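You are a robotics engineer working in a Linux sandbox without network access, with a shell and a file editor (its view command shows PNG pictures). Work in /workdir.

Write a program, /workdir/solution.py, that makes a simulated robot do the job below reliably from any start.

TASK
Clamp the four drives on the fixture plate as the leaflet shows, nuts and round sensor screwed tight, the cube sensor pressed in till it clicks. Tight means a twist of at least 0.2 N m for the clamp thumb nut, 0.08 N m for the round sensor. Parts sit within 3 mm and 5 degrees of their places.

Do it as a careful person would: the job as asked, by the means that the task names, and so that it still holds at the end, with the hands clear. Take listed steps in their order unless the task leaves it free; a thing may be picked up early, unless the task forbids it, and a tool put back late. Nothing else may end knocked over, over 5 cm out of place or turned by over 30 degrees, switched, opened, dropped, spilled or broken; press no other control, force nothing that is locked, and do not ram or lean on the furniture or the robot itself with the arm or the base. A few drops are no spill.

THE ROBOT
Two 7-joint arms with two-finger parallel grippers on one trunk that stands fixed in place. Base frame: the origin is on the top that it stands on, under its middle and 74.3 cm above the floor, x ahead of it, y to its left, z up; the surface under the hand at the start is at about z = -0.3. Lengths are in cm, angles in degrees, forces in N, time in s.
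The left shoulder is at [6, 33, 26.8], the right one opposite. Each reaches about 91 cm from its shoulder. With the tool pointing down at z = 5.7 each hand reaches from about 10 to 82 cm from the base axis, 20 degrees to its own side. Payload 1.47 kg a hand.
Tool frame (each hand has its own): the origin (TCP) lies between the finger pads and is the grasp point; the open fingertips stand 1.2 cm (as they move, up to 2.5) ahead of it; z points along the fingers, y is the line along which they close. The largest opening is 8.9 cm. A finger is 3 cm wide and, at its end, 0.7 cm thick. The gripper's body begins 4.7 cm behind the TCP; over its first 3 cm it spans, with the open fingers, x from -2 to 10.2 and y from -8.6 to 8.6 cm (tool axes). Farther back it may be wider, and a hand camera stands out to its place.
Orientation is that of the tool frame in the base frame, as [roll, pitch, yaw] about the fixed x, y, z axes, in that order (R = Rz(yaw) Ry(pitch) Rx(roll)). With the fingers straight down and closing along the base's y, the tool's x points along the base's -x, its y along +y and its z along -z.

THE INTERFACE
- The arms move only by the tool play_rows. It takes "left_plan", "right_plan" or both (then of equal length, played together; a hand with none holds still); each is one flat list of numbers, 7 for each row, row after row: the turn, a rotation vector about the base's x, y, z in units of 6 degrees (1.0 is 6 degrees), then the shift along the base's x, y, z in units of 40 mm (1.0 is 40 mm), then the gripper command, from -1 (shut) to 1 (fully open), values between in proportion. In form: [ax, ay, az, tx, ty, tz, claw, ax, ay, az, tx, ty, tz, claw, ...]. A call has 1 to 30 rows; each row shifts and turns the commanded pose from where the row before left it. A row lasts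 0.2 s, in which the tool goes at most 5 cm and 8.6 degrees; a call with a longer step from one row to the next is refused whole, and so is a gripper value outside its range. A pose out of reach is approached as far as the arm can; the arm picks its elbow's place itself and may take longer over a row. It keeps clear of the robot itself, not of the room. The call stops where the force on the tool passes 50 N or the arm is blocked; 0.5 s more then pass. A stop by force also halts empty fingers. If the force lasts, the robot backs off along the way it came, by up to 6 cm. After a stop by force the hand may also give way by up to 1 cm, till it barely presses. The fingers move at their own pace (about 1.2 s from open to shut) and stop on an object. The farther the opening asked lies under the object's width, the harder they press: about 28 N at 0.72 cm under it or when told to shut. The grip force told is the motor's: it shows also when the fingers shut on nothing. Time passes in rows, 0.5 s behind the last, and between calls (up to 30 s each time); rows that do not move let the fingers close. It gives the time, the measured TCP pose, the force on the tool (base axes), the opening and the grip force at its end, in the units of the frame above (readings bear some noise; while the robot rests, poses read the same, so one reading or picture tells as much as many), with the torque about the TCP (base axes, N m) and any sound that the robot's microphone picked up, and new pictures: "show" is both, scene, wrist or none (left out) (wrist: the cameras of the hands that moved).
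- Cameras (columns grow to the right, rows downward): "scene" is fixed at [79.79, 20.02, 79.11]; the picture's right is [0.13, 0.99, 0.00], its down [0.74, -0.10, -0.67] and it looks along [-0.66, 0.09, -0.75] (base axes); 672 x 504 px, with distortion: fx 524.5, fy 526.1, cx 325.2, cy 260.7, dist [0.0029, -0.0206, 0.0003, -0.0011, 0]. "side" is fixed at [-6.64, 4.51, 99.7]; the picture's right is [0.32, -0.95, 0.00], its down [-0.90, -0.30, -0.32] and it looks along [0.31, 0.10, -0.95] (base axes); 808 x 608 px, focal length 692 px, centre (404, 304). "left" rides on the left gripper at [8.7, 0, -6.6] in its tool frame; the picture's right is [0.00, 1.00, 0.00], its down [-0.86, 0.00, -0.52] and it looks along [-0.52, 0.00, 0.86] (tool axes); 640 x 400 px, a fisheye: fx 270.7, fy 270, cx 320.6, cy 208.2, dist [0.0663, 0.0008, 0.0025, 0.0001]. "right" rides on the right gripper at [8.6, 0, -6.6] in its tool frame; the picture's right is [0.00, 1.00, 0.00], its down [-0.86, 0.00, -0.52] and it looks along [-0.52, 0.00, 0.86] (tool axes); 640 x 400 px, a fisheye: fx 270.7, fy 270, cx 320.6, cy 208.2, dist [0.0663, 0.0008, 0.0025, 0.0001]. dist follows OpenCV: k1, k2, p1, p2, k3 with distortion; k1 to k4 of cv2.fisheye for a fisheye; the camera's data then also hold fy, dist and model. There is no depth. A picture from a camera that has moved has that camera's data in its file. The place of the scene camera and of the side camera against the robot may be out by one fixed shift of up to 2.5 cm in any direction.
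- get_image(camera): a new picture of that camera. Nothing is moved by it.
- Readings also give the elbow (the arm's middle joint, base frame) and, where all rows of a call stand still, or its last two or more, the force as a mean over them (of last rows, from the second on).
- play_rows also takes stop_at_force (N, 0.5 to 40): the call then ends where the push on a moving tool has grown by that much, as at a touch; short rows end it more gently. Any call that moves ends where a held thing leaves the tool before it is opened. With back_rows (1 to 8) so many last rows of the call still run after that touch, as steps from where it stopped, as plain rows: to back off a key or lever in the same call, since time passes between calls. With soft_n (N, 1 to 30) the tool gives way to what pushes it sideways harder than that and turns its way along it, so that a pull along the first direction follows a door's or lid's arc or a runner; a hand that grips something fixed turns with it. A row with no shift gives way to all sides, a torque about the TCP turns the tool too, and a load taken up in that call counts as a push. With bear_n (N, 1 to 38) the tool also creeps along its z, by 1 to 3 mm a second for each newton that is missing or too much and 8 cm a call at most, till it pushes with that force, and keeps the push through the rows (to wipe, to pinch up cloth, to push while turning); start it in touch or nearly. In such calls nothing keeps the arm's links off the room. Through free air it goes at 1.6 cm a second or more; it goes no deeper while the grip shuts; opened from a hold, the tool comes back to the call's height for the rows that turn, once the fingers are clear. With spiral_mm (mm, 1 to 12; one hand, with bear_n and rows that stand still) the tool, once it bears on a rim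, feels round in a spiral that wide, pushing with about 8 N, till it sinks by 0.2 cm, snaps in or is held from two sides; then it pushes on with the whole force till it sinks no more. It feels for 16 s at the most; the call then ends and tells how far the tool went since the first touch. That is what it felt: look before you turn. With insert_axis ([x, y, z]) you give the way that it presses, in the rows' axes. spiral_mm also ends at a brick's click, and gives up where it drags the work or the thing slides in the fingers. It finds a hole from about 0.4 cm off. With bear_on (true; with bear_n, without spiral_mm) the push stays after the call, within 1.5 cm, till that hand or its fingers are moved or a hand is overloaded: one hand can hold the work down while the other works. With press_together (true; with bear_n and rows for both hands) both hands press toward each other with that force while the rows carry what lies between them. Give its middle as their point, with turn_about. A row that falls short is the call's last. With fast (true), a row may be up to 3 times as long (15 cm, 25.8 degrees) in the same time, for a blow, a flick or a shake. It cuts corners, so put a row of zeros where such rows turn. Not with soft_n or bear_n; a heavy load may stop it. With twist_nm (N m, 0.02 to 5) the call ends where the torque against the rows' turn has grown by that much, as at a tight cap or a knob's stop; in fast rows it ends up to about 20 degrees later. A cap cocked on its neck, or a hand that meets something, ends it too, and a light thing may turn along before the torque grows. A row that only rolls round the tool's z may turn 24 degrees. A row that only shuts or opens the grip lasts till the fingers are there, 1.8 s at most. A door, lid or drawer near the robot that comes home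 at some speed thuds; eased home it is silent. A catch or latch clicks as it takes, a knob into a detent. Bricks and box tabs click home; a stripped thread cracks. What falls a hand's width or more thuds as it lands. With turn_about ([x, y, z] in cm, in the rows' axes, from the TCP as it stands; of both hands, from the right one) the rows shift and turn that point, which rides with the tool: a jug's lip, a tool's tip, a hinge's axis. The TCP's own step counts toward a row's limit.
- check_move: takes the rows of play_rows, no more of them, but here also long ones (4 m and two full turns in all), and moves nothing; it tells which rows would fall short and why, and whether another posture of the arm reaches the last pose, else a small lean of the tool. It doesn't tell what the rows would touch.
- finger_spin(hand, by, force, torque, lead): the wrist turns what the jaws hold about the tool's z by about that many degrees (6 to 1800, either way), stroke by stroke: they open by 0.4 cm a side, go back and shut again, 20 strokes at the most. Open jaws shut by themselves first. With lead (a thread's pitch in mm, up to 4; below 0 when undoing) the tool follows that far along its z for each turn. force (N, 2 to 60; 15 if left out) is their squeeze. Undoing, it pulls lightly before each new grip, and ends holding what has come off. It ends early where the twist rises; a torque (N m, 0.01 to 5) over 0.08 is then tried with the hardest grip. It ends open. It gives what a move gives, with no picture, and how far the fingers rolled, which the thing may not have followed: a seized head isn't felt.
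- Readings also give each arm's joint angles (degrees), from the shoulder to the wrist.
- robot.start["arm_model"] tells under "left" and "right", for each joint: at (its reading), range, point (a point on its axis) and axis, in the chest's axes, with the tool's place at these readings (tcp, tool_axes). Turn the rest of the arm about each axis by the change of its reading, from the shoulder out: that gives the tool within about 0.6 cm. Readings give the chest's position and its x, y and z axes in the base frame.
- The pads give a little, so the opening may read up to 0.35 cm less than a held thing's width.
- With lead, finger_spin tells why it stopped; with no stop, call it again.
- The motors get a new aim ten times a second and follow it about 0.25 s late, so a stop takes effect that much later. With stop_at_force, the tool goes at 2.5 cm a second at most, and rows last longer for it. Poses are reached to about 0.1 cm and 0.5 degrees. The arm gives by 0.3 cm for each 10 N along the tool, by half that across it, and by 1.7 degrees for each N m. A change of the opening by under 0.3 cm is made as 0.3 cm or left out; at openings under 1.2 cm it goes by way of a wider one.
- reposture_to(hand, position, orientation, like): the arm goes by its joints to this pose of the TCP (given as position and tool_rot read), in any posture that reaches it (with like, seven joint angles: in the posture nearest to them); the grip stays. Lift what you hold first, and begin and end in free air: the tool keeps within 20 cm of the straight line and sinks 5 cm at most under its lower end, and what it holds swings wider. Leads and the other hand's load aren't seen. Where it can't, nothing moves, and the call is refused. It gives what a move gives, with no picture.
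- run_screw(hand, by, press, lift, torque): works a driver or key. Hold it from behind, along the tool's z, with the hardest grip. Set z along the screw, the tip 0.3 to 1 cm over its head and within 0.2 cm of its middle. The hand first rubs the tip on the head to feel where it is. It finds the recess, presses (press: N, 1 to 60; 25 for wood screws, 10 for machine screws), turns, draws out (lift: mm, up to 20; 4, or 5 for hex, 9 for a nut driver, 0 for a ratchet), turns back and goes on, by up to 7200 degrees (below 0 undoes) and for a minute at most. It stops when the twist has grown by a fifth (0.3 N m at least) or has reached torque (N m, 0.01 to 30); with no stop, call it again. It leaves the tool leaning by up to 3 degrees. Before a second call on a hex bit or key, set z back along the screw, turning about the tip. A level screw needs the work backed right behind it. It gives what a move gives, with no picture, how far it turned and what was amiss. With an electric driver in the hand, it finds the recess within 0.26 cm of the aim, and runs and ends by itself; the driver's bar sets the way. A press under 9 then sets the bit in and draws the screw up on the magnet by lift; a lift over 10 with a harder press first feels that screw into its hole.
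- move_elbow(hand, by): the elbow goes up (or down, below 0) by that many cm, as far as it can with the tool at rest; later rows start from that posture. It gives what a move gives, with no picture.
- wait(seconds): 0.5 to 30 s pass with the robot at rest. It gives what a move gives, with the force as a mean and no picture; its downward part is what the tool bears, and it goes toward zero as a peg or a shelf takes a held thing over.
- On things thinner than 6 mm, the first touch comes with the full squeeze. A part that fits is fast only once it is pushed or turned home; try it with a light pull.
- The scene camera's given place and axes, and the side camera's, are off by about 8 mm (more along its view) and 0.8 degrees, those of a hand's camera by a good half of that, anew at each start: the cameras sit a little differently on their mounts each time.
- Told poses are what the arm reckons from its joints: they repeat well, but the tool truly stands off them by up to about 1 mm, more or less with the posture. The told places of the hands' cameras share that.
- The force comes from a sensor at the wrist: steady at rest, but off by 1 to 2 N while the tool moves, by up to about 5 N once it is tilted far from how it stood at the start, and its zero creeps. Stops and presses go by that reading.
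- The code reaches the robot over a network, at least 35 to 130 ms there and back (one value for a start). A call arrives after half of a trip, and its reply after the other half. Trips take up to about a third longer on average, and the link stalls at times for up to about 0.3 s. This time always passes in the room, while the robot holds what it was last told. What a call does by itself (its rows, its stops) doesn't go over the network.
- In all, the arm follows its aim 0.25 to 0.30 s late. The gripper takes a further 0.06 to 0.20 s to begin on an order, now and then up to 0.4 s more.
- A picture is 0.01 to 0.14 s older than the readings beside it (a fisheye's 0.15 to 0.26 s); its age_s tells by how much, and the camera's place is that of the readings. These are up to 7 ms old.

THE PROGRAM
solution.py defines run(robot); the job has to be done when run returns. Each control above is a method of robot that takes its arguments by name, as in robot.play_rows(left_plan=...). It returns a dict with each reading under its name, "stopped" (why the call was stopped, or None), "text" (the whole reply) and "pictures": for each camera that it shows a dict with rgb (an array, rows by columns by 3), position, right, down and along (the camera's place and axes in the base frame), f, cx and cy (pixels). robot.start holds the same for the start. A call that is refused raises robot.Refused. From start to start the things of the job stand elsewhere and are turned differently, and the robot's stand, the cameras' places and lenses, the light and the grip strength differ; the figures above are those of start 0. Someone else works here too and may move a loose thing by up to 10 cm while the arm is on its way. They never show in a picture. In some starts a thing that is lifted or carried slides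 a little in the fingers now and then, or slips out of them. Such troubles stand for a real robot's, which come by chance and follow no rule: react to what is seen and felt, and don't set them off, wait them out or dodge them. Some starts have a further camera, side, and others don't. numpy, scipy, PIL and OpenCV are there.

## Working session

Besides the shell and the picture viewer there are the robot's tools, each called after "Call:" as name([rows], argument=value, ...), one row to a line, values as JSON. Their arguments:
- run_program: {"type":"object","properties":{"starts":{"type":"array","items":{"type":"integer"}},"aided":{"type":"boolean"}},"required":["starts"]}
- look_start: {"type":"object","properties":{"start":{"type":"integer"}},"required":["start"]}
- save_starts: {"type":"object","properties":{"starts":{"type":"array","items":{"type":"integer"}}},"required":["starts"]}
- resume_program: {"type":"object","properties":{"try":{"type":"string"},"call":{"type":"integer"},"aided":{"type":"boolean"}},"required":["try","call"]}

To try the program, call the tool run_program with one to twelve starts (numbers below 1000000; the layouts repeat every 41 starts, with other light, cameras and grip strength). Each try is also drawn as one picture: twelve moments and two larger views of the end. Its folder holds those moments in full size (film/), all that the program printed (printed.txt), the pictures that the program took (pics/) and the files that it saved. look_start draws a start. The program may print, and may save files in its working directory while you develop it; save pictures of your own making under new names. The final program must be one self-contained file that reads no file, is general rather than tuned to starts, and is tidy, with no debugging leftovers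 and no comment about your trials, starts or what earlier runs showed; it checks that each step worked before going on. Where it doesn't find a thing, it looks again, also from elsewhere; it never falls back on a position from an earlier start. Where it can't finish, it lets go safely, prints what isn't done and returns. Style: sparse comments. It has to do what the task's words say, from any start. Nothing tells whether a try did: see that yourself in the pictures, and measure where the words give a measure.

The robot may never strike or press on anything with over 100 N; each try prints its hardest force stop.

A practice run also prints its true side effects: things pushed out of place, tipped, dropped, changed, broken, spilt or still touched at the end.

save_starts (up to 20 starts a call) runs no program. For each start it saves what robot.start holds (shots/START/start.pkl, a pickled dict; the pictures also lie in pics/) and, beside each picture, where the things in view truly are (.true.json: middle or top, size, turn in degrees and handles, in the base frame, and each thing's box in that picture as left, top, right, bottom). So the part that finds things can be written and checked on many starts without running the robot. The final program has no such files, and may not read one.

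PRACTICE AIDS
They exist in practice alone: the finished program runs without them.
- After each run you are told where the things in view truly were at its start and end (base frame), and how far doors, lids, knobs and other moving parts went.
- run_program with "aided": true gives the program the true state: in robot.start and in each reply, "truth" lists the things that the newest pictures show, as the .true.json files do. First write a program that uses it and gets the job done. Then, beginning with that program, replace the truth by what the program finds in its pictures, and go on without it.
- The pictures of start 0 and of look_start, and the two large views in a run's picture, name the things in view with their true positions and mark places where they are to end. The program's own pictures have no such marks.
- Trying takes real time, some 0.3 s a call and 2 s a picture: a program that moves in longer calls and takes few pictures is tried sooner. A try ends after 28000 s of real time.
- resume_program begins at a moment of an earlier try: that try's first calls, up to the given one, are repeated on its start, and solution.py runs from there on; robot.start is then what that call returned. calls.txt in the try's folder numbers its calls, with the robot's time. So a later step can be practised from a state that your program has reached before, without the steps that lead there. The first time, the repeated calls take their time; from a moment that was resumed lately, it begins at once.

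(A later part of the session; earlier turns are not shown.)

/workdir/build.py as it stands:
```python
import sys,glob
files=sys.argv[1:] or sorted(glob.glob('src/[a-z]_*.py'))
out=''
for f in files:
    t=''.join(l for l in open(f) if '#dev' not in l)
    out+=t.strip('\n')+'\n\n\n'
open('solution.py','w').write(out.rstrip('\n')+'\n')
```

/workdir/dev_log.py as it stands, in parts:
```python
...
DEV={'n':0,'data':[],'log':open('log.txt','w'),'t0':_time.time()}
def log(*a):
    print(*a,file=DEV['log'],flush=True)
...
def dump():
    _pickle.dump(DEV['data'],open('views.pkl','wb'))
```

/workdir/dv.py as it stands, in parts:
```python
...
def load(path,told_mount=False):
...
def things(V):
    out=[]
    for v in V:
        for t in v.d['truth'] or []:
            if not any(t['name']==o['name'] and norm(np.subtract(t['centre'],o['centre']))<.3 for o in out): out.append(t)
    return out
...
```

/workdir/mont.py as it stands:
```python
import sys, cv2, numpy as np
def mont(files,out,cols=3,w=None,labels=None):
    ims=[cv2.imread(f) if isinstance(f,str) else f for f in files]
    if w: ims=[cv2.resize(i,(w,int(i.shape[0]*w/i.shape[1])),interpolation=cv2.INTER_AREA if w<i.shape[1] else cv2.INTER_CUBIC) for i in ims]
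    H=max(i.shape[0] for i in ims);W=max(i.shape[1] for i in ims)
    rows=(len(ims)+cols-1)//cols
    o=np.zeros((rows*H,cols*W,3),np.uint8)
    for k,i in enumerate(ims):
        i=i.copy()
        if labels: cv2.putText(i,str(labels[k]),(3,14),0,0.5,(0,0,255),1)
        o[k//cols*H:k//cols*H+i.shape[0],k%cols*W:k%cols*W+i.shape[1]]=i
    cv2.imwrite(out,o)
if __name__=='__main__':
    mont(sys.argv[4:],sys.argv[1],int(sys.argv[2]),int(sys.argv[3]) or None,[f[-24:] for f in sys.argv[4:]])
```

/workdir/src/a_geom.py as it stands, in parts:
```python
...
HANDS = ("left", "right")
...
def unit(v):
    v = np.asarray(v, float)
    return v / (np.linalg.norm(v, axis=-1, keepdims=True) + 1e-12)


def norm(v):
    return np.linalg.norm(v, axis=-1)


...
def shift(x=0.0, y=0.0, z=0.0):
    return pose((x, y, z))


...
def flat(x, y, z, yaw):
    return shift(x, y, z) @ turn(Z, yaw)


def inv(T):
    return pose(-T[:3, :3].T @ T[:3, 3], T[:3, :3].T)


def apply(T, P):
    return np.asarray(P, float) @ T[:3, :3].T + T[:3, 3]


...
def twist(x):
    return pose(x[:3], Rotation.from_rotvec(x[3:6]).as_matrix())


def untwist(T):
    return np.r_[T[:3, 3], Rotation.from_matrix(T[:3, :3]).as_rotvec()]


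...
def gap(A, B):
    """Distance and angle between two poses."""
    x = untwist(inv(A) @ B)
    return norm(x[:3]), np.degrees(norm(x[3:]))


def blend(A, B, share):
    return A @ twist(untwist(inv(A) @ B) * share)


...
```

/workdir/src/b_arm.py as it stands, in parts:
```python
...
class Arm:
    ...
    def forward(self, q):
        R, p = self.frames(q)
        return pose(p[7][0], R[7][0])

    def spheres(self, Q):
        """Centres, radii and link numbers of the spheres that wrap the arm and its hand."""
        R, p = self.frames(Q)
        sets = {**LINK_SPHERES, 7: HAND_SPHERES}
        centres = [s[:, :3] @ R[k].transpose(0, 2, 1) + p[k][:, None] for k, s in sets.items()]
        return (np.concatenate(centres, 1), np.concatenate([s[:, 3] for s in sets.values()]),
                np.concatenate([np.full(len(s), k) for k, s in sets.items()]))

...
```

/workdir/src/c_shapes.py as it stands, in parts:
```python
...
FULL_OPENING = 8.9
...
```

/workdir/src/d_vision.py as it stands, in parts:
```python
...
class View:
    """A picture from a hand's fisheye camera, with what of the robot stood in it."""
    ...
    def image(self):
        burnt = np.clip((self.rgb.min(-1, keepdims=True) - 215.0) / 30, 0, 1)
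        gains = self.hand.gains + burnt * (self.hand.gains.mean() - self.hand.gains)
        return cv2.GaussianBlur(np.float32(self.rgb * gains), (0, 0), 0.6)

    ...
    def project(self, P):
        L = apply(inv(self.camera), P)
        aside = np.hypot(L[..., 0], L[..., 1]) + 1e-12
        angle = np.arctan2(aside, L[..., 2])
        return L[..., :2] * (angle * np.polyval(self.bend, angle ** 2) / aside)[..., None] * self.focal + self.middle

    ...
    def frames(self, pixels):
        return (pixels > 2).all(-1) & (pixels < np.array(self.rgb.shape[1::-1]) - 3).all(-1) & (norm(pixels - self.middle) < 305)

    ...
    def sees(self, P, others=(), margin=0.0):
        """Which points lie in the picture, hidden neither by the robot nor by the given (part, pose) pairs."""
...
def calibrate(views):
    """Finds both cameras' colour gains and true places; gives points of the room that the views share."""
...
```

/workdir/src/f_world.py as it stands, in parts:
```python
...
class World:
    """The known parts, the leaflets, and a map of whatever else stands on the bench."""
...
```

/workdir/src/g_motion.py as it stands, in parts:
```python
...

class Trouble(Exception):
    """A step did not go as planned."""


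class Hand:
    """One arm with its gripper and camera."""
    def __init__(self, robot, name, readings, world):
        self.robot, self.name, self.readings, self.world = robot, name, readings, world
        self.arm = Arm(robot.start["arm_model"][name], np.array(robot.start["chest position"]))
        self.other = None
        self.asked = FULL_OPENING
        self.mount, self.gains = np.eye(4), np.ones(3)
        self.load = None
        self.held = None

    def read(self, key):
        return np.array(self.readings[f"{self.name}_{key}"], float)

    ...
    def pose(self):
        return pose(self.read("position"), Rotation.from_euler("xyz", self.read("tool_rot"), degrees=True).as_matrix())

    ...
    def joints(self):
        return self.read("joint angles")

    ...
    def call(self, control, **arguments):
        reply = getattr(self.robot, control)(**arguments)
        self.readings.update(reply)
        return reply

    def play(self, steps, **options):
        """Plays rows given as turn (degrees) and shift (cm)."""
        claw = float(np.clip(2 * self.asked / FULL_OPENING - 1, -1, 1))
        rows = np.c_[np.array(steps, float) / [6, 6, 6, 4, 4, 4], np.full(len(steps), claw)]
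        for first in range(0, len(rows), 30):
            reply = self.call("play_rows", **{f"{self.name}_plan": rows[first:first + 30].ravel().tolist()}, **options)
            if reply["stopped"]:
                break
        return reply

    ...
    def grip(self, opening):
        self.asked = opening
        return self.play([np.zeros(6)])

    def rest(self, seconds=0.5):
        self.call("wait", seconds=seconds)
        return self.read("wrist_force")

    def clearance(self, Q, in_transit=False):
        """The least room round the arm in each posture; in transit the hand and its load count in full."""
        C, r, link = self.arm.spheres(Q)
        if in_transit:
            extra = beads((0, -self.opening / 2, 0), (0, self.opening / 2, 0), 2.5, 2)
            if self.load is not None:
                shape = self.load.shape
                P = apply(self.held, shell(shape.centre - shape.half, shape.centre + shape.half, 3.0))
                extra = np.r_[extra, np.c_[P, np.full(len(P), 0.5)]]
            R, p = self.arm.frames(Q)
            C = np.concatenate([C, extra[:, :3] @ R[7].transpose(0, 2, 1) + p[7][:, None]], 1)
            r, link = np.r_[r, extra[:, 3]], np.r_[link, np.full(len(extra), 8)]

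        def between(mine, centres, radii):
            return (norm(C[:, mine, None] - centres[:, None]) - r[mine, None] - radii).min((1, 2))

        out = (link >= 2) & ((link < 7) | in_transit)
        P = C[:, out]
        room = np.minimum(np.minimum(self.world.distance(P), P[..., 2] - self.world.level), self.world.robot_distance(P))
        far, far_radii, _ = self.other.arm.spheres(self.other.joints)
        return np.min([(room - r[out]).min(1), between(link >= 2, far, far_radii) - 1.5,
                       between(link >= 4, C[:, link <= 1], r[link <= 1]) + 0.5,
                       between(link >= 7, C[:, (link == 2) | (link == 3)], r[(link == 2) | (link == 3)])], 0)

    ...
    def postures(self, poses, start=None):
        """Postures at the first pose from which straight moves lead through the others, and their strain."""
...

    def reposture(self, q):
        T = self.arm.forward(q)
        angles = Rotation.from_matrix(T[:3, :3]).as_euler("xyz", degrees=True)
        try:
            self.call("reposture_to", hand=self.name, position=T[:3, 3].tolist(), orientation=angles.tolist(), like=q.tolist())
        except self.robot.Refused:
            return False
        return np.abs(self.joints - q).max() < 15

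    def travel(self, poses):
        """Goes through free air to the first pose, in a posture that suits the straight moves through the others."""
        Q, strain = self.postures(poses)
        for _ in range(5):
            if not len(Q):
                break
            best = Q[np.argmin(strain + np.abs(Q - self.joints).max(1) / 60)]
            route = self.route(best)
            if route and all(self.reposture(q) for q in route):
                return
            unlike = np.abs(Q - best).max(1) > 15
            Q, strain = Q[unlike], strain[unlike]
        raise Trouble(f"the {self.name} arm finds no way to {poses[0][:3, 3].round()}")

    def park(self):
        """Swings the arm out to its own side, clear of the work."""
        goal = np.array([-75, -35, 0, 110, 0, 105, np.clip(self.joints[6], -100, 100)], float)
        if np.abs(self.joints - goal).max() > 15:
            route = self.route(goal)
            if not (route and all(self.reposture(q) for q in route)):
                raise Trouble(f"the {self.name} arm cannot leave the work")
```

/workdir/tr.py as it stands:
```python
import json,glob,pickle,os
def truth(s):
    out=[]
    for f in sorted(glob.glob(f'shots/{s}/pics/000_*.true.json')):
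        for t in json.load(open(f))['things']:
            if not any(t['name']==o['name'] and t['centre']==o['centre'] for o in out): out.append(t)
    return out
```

```bash
cd /workdir && cat runs/013_start1/log.txt | sed -e 's/the force on the tool changed.*got//' | cut -c1-260
```

```text
   #1 1224.6 r play_r15 {stop_at_force: 2} p[22.33,10.12,13.1] r[-179.9,0.0,151.8] F[-0.9,0.2,1.1] T[-0.01,-0.16,0.0] w1.61/28.0  stopped in row 11 (right hand): 
['stopped', 'text', 'time_s', 'stopped in row 11 (right hand)', 'truth', 'pictures']
down2 [-0.8  0.1  0.9] [([-0.4, 10.8], -28.0), ([10.0, 12.2], 152.0)]
   #4 1227.9 r play_r8 {stop_at_force: 3} p[22.32,10.11,13.85] r[-180.0,0.0,151.8] F[-0.7,0.3,0.3] T[-0.02,-0.14,-0.01] w1.61/27.9  
['stopped', 'text', 'time_s', 'truth', 'pictures']
pull [-0.8  0.2  0.4] [([-0.4, 10.8], -28.0), ([10.8, 13.0], 152.0)]
   #7 1232.1 r play_r15 {stop_at_force: 5} p[22.33,10.14,13.1] r[-179.9,0.0,151.8] F[-0.7,0.3,0.8] T[0.01,-0.13,-0.02] w1.61/27.7  stopped in row 12 (right hand): 
['stopped', 'text', 'time_s', 'stopped in row 12 (right hand)', 'truth', 'pictures']
down5 [-0.8  0.3  0.5] [([-0.4, 10.8], -28.0), ([10.0, 12.2], 152.0)]
   #10 1235.4 r play_r8 {stop_at_force: 3} p[22.34,10.09,13.87] r[-180.0,0.0,151.8] F[-0.4,0.2,0.4] T[-0.01,-0.09,-0.01] w1.61/27.9  
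['stopped', 'text', 'time_s', 'truth', 'pictures']
pull [-0.4  0.1  0.5] [([-0.4, 10.8], -28.0), ([10.8, 13.0], 152.0)]
   #13 1240.0 r play_r15 {stop_at_force: 10} p[22.34,10.17,13.08] r[-179.9,0.0,151.8] F[-0.9,0.3,1.3] T[-0.04,-0.16,-0.02] w1.61/28.1  stopped in row 15 (right hand): 
['stopped', 'text', 'time_s', 'stopped in row 15 (right hand)', 'truth', 'pictures']
down10 [-0.8  0.3  0.8] [([-0.4, 10.8], -28.0), ([10.0, 12.2], 152.0)]
   #16 1243.3 r play_r8 {stop_at_force: 3} p[22.33,10.09,13.86] r[-180.0,0.0,151.8] F[-0.8,0.1,0.4] T[0.01,-0.16,0.0] w1.61/28.2  
['stopped', 'text', 'time_s', 'truth', 'pictures']
pull [-0.8  0.1  0.4] [([-0.4, 10.8], -28.0), ([10.8, 13.0], 152.0)]
   #19 1248.3 r play_r15 {stop_at_force: 15} p[22.35,10.15,13.1] r[-179.9,0.0,151.8] F[-0.5,-0.1,1.3] T[0.03,-0.11,-0.01] w1.61/28.4  stopped in row 15 (right hand): 
['stopped', 'text', 'time_s', 'stopped in row 15 (right hand)', 'truth', 'pictures']
down15 [-0.7  0.1  0.8] [([-0.4, 10.8], -28.0), ([10.0, 12.2], 152.0)]
   #22 1251.6 r play_r8 {stop_at_force: 3} p[22.33,10.11,13.86] r[-180.0,0.0,151.8] F[-0.8,0.5,0.1] T[-0.06,-0.14,-0.02] w1.61/27.9  
['stopped', 'text', 'time_s', 'truth', 'pictures']
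pull [-0.7  0.5  0.2] [([-0.4, 10.8], -28.0), ([10.8, 13.0], 152.0)]
   #25 1256.3 r play_r15 {stop_at_force: 22} p[22.34,10.19,13.1] r[179.9,0.0,151.8] F[-1.8,-5.2,14.5] T[-0.19,-0.07,0.03] w1.61/27.7  
['stopped', 'text', 'time_s', 'truth', 'pictures']
down22 [-1.7 -5.1 14.4] [([-0.4, 10.8], -28.0), ([10.0, 12.2], 152.0)]
   #28 1259.8 r play_r8 {stop_at_force: 3} p[22.31,10.09,13.16] r[-180.0,0.0,151.8] F[0.2,1.0,0.4] T[0.01,-0.15,-0.01] w1.61/27.7  
['stopped', 'text', 'time_s', 'truth', 'pictures']
pull [-0.2  0.4  0.5] [([-0.4, 10.8], -28.0), ([10.1, 12.3], 152.0)]
   #31 1264.6 r play_r15 {stop_at_force: 30} p[22.37,10.17,13.11] r[-179.9,0.0,151.8] F[-0.8,0.2,1.6] T[-0.02,-0.15,-0.01] w1.61/27.3  stopped in row 15 (right hand): 
['stopped', 'text', 'time_s', 'stopped in row 15 (right hand)', 'truth', 'pictures']
down30 [0.7 0.8 0.9] [([-0.4, 10.8], -28.0), ([10.0, 12.2], 152.0)]
   #34 1267.9 r play_r8 {stop_at_force: 3} p[22.29,10.12,13.92] r[-180.0,0.0,151.8] F[-1.0,0.2,0.3] T[0.0,-0.17,-0.01] w1.61/27.6  
['stopped', 'text', 'time_s', 'truth', 'pictures']
pull [-0.8  0.3  0.3] [([-0.4, 10.8], -28.0), ([10.8, 13.0], 152.0)]
   #37 1271.9 r play_r12 {stop_at_force: 5} p[22.34,10.15,13.1] r[-179.9,0.0,151.8] F[-0.9,0.0,1.1] T[0.0,-0.15,-0.01] w1.61/28.3  stopped in row 12 (right hand): 
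['stopped', 'text', 'time_s', 'stopped in row 12 (right hand)', 'truth', 'pictures']
   #38 1273.1 r play_r1  p[22.34,10.15,13.09] r[-179.9,0.0,151.8] F[-0.8,0.3,0.4] T[0.0,-0.16,-0.01] w2.79/0.1  
   #39 1274.6 r play_r4 {stop_at_force: 5} p[22.33,10.09,15.29] r[-179.9,0.0,151.8] F[-0.8,0.4,0.1] T[-0.03,-0.14,-0.02] w2.79/0.0  
['stopped', 'text', 'time_s', 'truth', 'pictures']
   #40 1275.8 r play_r1  p[22.33,10.09,15.29] r[-179.9,0.0,151.8] F[-1.0,0.4,0.2] T[-0.03,-0.17,-0.01] w0.0/22.3  
   #41 1278.3 r play_r15 {stop_at_force: 4} p[22.32,10.16,14.67] r[-179.9,0.0,151.8] F[-0.8,0.1,1.3] T[0.0,-0.13,-0.01] w0.0/21.7  stopped in row 10 (right hand): 
['stopped', 'text', 'time_s', 'stopped in row 10 (right hand)', 'truth', 'pictures']
on pin [-0.9  0.3  1. ] [([-0.4, 10.8], -28.0), ([10.0, 12.2], 152.0)]
   #44 1282.0 r play_r10 {bear_n: 20} p[22.46,10.35,14.66] r[179.6,-0.1,151.7] F[-1.7,-4.7,19.8] T[-0.12,-0.11,-0.03] w0.0/22.6  
pin20 [-1.5 -4.5 19.6] [([-0.4, 10.8], -28.0), ([9.9, 12.3], 152.0)]
   #47 1285.7 r play_r10 {bear_n: 30} p[22.49,10.39,14.66] r[179.6,-0.1,151.7] F[-3.1,-8.7,29.3] T[-0.3,-0.06,-0.04] w0.0/22.2  
pin30 [-3.2 -8.8 29.3] [([-0.4, 10.8], -28.0), ([9.9, 12.3], 152.0)]
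   #50 1289.4 r play_r10 {bear_n: 38} p[22.51,10.43,14.66] r[179.5,-0.1,151.7] F[-3.7,-12.8,38.4] T[-0.35,0.0,-0.02] w0.0/22.8  
pin38 [ -3.8 -12.7  38.5] [([-0.4, 10.8], -28.0), ([9.9, 12.3], 152.0)]
   #53 1291.5 r play_r1  p[22.52,10.43,14.58] r[179.4,-0.1,151.6] F[-0.9,-5.3,24.3] T[-0.21,-0.1,0.0] w0.0/22.1  heard: snap
   #54 1293.9 r play_r1  p[22.5,10.4,14.59] r[179.4,-0.1,151.6] F[-0.7,0.0,0.4] T[0.04,-0.13,-0.01] w2.79/0.0  
   #55 1295.2 r play_r5 {stop_at_force: 4} p[22.3,10.16,12.38] r[-180.0,0.1,152.1] F[-0.9,0.4,1.5] T[-0.01,-0.15,-0.01] w2.79/0.1  stopped in row 4 (right hand): 
['stopped', 'text', 'time_s', 'stopped in row 4 (right hand)', 'truth', 'pictures']
   #56 1296.6 r play_r1  p[22.3,10.17,12.43] r[-180.0,0.1,152.1] F[-0.5,0.6,1.1] T[0.0,-0.15,0.02] w2.29/27.7  
   #57 1298.2 r play_r8 {stop_at_force: 4} p[22.3,10.17,12.43] r[179.9,0.1,152.2] F[-0.4,0.3,0.7] T[0.03,-0.09,0.02] w2.29/27.9  stopped in row 4 (right hand): 
['stopped', 'text', 'time_s', 'stopped in row 4 (right hand)', 'truth', 'pictures']
pull [-1.   0.2  0.9] [([-0.4, 10.8], -28.0), ([9.9, 12.1], 152.0)]
```

```bash
cd /workdir && cat > x6.py <<'EOF'
def run(robot):
    R=dict(robot.start);W=World();H=[Hand(robot,h,R,W) for h in HANDS];H[0].other,H[1].other=H[1],H[0];h=H[1];h.asked=0
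    def see(tag):
        DEV['tag']=tag;F=h.rest();r=h.call('get_image',camera=h.name)
        log(tag,F,[(t['foot_top_z'],t['yaw'],t['tilt']) for t in r['truth'] if t['name'] in('cube sensor','fixture plate')])
    def dz(d,f,v=.1):
        n=int(abs(d)/v+.5);r=h.play([[0,0,0,0,0,d/n]]*n,stop_at_force=f);return r['stopped']
    def push():
        tot=np.zeros(3)
        for f in (5,5,8,11,14,17,20,23,26,29,32,35,38,38):
            d=(h.rest()-F0-f*Z)*[.015,.015,.035];tot+=d
            if 'heard' in h.play([[0,0,0,*d]])['text']: break
        see('pushed');h.play([[0,0,0,*-tot/3]]*3)
    F0=h.rest();dz(-1.5,4);push();s=dz(.8,3);see('pull')
    if not s:
        dz(-1.2,5);h.grip(2.8);dz(1.6,5,.4);h.grip(.85);dz(-1.5,4);see('on top');push()
    dump()
EOF
python3 build.py src/[a-z]_*.py dev_log.py x6.py
```

```text
(no output)
```

Call:
resume_program(try="012_start1", call=839, aided=true)

```text
start 1: the program ran to its end; ended at 1251 s after 30 calls; force stops 0; side effects: fx cube is still touched; picture: runs/014_start1/film.png
truly, at the start (base frame, cm): fixture plate middle [22.4, 10.1, 5.2], turned -28.0 degrees; comb block middle [49.6, 24.7, 1.1], turned -80.0 degrees; comb block middle [47.0, -5.6, 1.1], turned 75.0 degrees; red test drive middle [30.0, 25.9, 3.7], turned -99.0 degrees; yellow test drive middle [30.8, 31.0, 3.7], turned -99.0 degrees; blue test drive middle [29.6, 23.3, 3.7], turned -99.0 degrees; green test drive middle [30.4, 28.5, 3.7], turned -99.0 degrees; spacer sleeve middle [37.9, -5.5, 3.9], turned -95.0 degrees; spacer sleeve middle [37.4, -11.1, 3.9], turned -95.0 degrees; clamp bar middle [41.9, 7.8, 0.4], turned -95.0 degrees; clamp thumb nut middle [35.9, -15.9, 0.6], turned -107.0 degrees; clamp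 thumb nut middle [15.5, -16.3, 0.6], turned 89.0 degrees; round sensor middle [36.3, 10.2, 0.4], turned 171.0 degrees; cube sensor middle [42.6, -16.2, 0.4], turned -84.0 degrees; drive fixture leaflet middle [61.5, 0.3, 12.9], turned -95.0 degrees; peg board middle [31.5, -7.7, 0.7], turned -95.0 degrees
truly, at the end (base frame, cm): fixture plate middle [22.3, 10.1, 5.2], turned -28.0 degrees; comb block middle [20.0, 5.8, 2.4], turned -28.0 degrees; comb block middle [24.6, 14.5, 2.4], turned 152.0 degrees; red test drive middle [18.8, 11.9, 5.2], turned -28.0 degrees; yellow test drive middle [21.0, 10.7, 5.2], turned -28.0 degrees; blue test drive middle [23.3, 9.4, 5.2], turned -28.0 degrees; green test drive middle [25.6, 8.2, 5.2], turned -28.0 degrees; spacer sleeve middle [16.0, 13.4, 5.1], turned -96.0 degrees; spacer sleeve middle [28.6, 6.8, 5.1], turned -82.0 degrees; clamp bar middle [22.3, 10.1, 9.5], turned -28.0 degrees; clamp thumb nut middle [16.0, 13.5, 10.9], turned -127.0 degrees; clamp thumb nut middle [28.7, 6.7, 10.9], turned 75.0 degrees; round sensor middle [26.4, 2.0, 3.6], turned -71.0 degrees; cube sensor middle [22.3, 10.1, 11.0], turned 152.0 degrees; drive holder middle [30.2, 27.2, 0.8], turned -99.0 degrees; peg board middle [31.5, -7.7, 0.7], turned -95.0 degrees
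```

```bash
cd /workdir && cat runs/014_start1/log.txt | sed -e 's/the force on the tool changed.*got//' | cut -c1-260
```

```text
   #2 1225.7 r play_r15 {stop_at_force: 4} p[22.33,10.14,13.08] r[-179.9,0.0,151.8] F[-0.5,0.4,1.1] T[-0.04,-0.11,-0.01] w1.61/27.9  stopped in row 12 (right hand): 
   #4 1227.6 r play_r1  p[22.35,10.17,13.08] r[180.0,0.0,151.8] F[-0.6,0.4,3.0] T[-0.07,-0.12,-0.01] w1.61/27.6  
   #6 1229.4 r play_r1  p[22.34,10.16,13.08] r[179.9,0.0,151.8] F[0.2,0.4,4.6] T[-0.05,-0.14,0.0] w1.61/27.9  
   #8 1231.2 r play_r1  p[22.36,10.18,13.07] r[180.0,0.0,151.8] F[-1.2,-1.8,7.4] T[-0.08,-0.09,0.0] w1.61/28.4  
   #10 1233.1 r play_r1  p[22.35,10.18,13.07] r[179.9,0.0,151.8] F[-0.7,-2.8,11.0] T[-0.12,-0.06,0.01] w1.61/28.1  
   #12 1235.0 r play_r1  p[22.36,10.17,13.07] r[179.9,-0.1,151.9] F[-2.0,-2.4,12.4] T[-0.11,-0.06,0.02] w1.61/28.1  
   #14 1236.8 r play_r1  p[22.36,10.17,13.06] r[179.7,-0.1,151.8] F[-1.5,-3.0,15.6] T[-0.14,-0.06,0.01] w1.61/28.2  
   #16 1238.7 r play_r1  p[22.36,10.17,13.06] r[179.7,-0.1,151.8] F[-1.9,-4.3,17.7] T[-0.12,-0.05,0.02] w1.61/28.1  
   #18 1240.5 r play_r1  p[22.36,10.16,13.06] r[179.5,-0.2,151.9] F[-2.1,-3.5,20.4] T[-0.13,-0.05,0.02] w1.61/28.0  
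   #20 1242.4 r play_r1  p[22.36,10.16,13.05] r[179.5,-0.2,151.9] F[-2.8,-5.4,24.4] T[-0.18,-0.01,0.04] w1.61/27.2  
   #22 1244.2 r play_r1  p[22.35,10.15,13.05] r[179.3,-0.2,151.9] F[-2.4,-5.9,27.5] T[-0.2,-0.05,0.03] w1.61/27.9  
   #24 1246.0 r play_r1  p[22.34,10.09,12.97] r[179.2,-0.2,151.8] F[-2.0,-4.3,28.2] T[-0.17,-0.1,0.01] w1.61/27.7  heard: snap
pushed [-2.1 -4.2 28.4] [([-0.4, 10.8], -28.0, 0), ([9.9, 12.1], 152.0, 0)]
   #27 1248.4 r play_r3  p[22.34,10.11,12.97] r[179.6,0.0,151.8] F[1.2,2.9,-1.8] T[0.19,-0.19,0.04] w1.61/28.2  
   #28 1249.5 r play_r8 {stop_at_force: 3} p[22.35,10.11,12.97] r[179.7,-0.1,151.9] F[-0.5,0.6,0.9] T[0.0,-0.14,0.0] w1.61/28.0  stopped in row 3 (right hand): 
pull [1.  2.4 0. ] [([-0.4, 10.8], -28.0, 0), ([9.9, 12.1], 152.0, 0)]
```

```bash
cd /workdir
python3 - <<'EOF'
s=open('src/g_motion.py').read()
a=s.index('    def play(self');b=s.index('    def clearance(')
s=s[:a]+'''    def play(self, T, count, **options):
        """Moves the commanded pose to T in so many rows; tells whether the move ran to its end."""
        start, way = self.aim, (T - self.aim)[:3, 3]
        degrees = Rotation.from_matrix(T[:3, :3] @ start[:3, :3].T).as_rotvec(degrees=True)
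        row = np.r_[degrees / 6 / count, way / 4 / count, np.clip(2 * self.asked / FULL_OPENING - 1, -1, 1)].tolist()
        for first in range(0, count, 30):
            if self.call("play_rows", **{f"{self.name}_plan": row * min(30, count - first)}, **options)["stopped"]:
                reached = start @ twist(np.r_[0, 0, 0, untwist(inv(start) @ self.pose)[3:]]) if norm(degrees) > 2 else T
                reached = pose(start[:3, 3] + unit(way) * ((self.pose - start)[:3, 3] @ unit(way)), reached[:3, :3])
                self.aim = reached if gap(reached, self.pose)[0] < 0.3 else self.pose
                return False
        self.aim = T
        return True

    def line(self, T, speed=15.0, **options):
        distance, angle = gap(self.aim, T)
        return self.play(T, int(max(angle / 8, distance / (0.2 * speed))) + 1, **options)

    def feel(self, T, force=5.0, speed=2.5):
        """Goes straight toward a pose and stops at a touch; tells whether it got there."""
        return self.line(T, speed, stop_at_force=force)

    def grip(self, opening):
        self.asked = min(opening, FULL_OPENING)
        self.play(self.aim, 1)

    def rest(self):
        self.call("wait", seconds=0.5)
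        return self.read("wrist_force")

    def look(self):
        self.rest()
        return View(self.call("get_image", camera=self.name)["pictures"][self.name], self)

'''+s[b:]
s=s.replace('''        self.asked = FULL_OPENING
''','''        self.aim, self.asked = self.pose, FULL_OPENING
''')
s=s.replace("self.other.arm.spheres(self.other.joints)","self.other.arm.spheres(self.other.joints if in_transit else PARKED)")
s=s.replace('''class Trouble(Exception):''','''PARKED = np.array([-75.0, -35, 0, 110, 0, 105, 0])


class Trouble(Exception):''')
a=s.index('    def reposture(');b=s.index('    def travel(')
s=s[:a]+'''    def reposture(self, q):
        """Goes to a posture, in legs short enough for the tool to keep near a straight line."""
        path = self.arm.frames(np.linspace(self.joints, q, 15))[1][7]
        if norm(path - np.linspace(path[0], path[-1], 15)).max() > 16 or path[:, 2].min() < path[[0, -1], 2].min() - 3.5:
            return self.reposture((self.joints + q) / 2) and self.reposture(q)
        T = self.arm.forward(q)
        angles = Rotation.from_matrix(T[:3, :3]).as_euler("xyz", degrees=True)
        try:
            self.call("reposture_to", hand=self.name, position=T[:3, 3].tolist(), orientation=angles.tolist(), like=q.tolist())
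        except self.robot.Refused:
            return False
        arrived = gap(T, self.pose)[0] < 0.4
        self.aim = T if arrived else self.pose
        return arrived and np.abs(self.joints - q).max() < 15

'''+s[b:]
s=s.replace('''        Q, strain = self.postures(poses)
        for _ in range(5):''','''        self.other.park()
        Q, strain = self.postures(poses)
        for _ in range(5):''')
s=s.replace("goal = np.array([-75, -35, 0, 110, 0, 105, np.clip(self.joints[6], -100, 100)], float)","goal = np.r_[PARKED[:6], np.clip(self.joints[6], -100, 100)]")
s=s.replace('''                reached = start @ twist(np.r_[0, 0, 0, untwist(inv(start) @ self.pose)[3:]]) if norm(degrees) > 2 else T
                reached = pose(start[:3, 3] + unit(way) * ((self.pose - start)[:3, 3] @ unit(way)), reached[:3, :3])
''','''                share = np.clip((self.pose - start)[:3, 3] @ way / (way @ way + 1e-9), -0.2, 1)
                reached = pose(start[:3, 3] + share * way, blend(start, T, share)[:3, :3])
''')
open('src/g_motion.py','w').write(s)
EOF
cat > t12.py <<'EOF'
from dv import *
ims=[]
for s in (5,6,12,22,30,38):
    W,H,V=load(f'runs/010_start{s}');TT=things(V);t=[t for t in TT if t['name']=='drive fixture leaflet'][0]
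    F=flat(*t['centre'][:2],t['foot_top_z'][0],t['yaw']+90)@shift(-t['size'][1]/2)
    u,v=np.meshgrid(np.linspace(21,-21,460),np.linspace(30,0,330));P=apply(F,np.dstack([v*.5,u,v*.866]))
    w=max(V,key=lambda w:w.sees(P[::20,::20].reshape(-1,3)).mean()**3/norm(w.eye-P.mean((0,1))))
    ims.append(cv2.remap(w.rgb[...,::-1].copy(),np.float32(w.project(P)),None,cv2.INTER_CUBIC))
mont(ims,'v/a.png',3)
EOF
python3 t12.py
```

```text
(no output)
```

View /workdir/v/a.png

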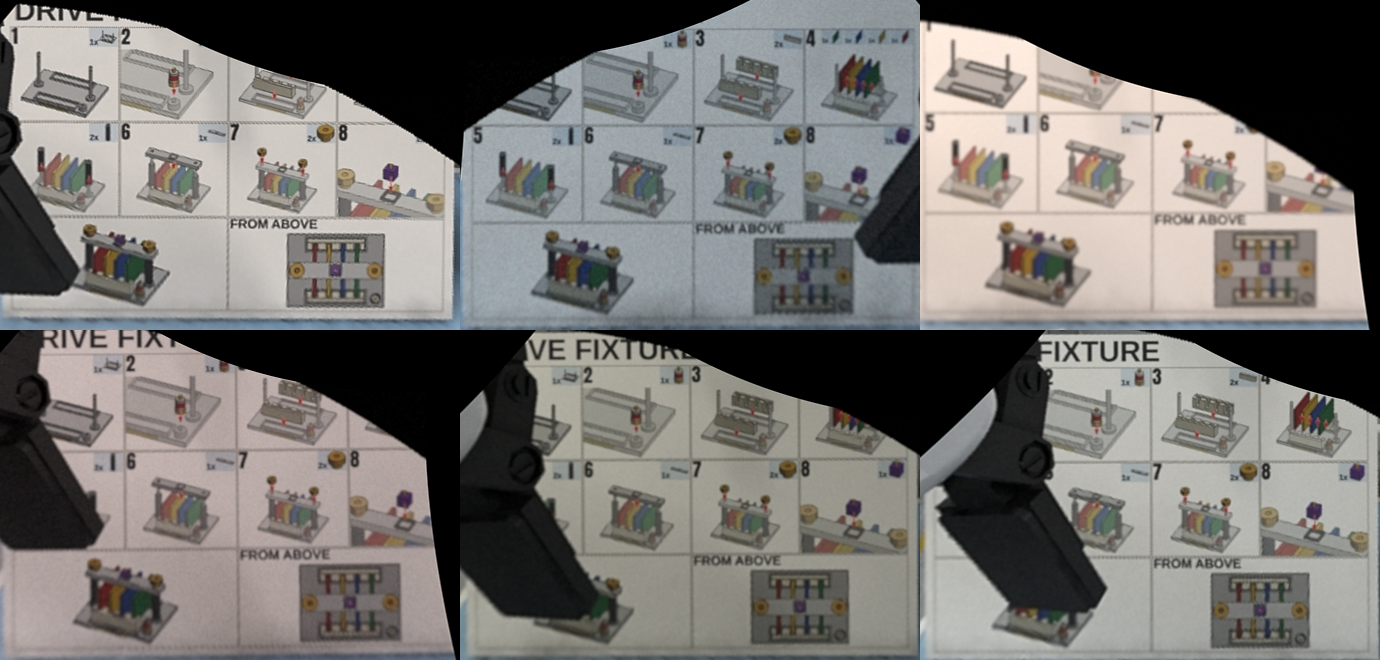

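```bash
cd /workdir && export OMP_NUM_THREADS=1 && cat >> dv.py <<'EOF'
def loadcal(s):
    W,H,V=load(f'runs/010_start{s}');f=f'runs/010_start{s}/cal.pkl'
    if not os.path.exists(f): c=calibrate(V);pickle.dump((c,{k:(h.mount,h.gains) for k,h in H.items()}),open(f,'wb'))
    c,m=pickle.load(open(f,'rb'))
    for k,h in H.items(): h.mount,h.gains=m[k]
    return W,H,V,c
EOF
cat > t12.py <<'EOF'
from dv import *
rows=[]
for s in (1,5,6,8,12,17,18,22,25,29,30,38):
    W,H,V,c=loadcal(s);TT=things(V);ims=[]
    for n in ('cube sensor','round sensor'):
        t=[t for t in TT if t['name']==n][0];c=np.array(t['centre'])
        vs=sorted(V,key=lambda v:norm(v.eye-c)+99*(not v.sees(c[None])[0]))
        for v in vs[:7 if n[0]=='c' else 5]:
            u=v.project(c);k=2.2;im=cv2.warpAffine(np.clip(v.image[...,::-1]*1.3,0,255).astype(np.uint8),np.array([[k,0,42-k*u[0]],[0,k,42-k*u[1]]]),(84,84),flags=cv2.INTER_CUBIC);ims.append(im)
    rows.append(np.hstack(ims))
cv2.imwrite('v/a.png',np.vstack(rows))
EOF
python3 t12.py
```

```text
(no output)
```

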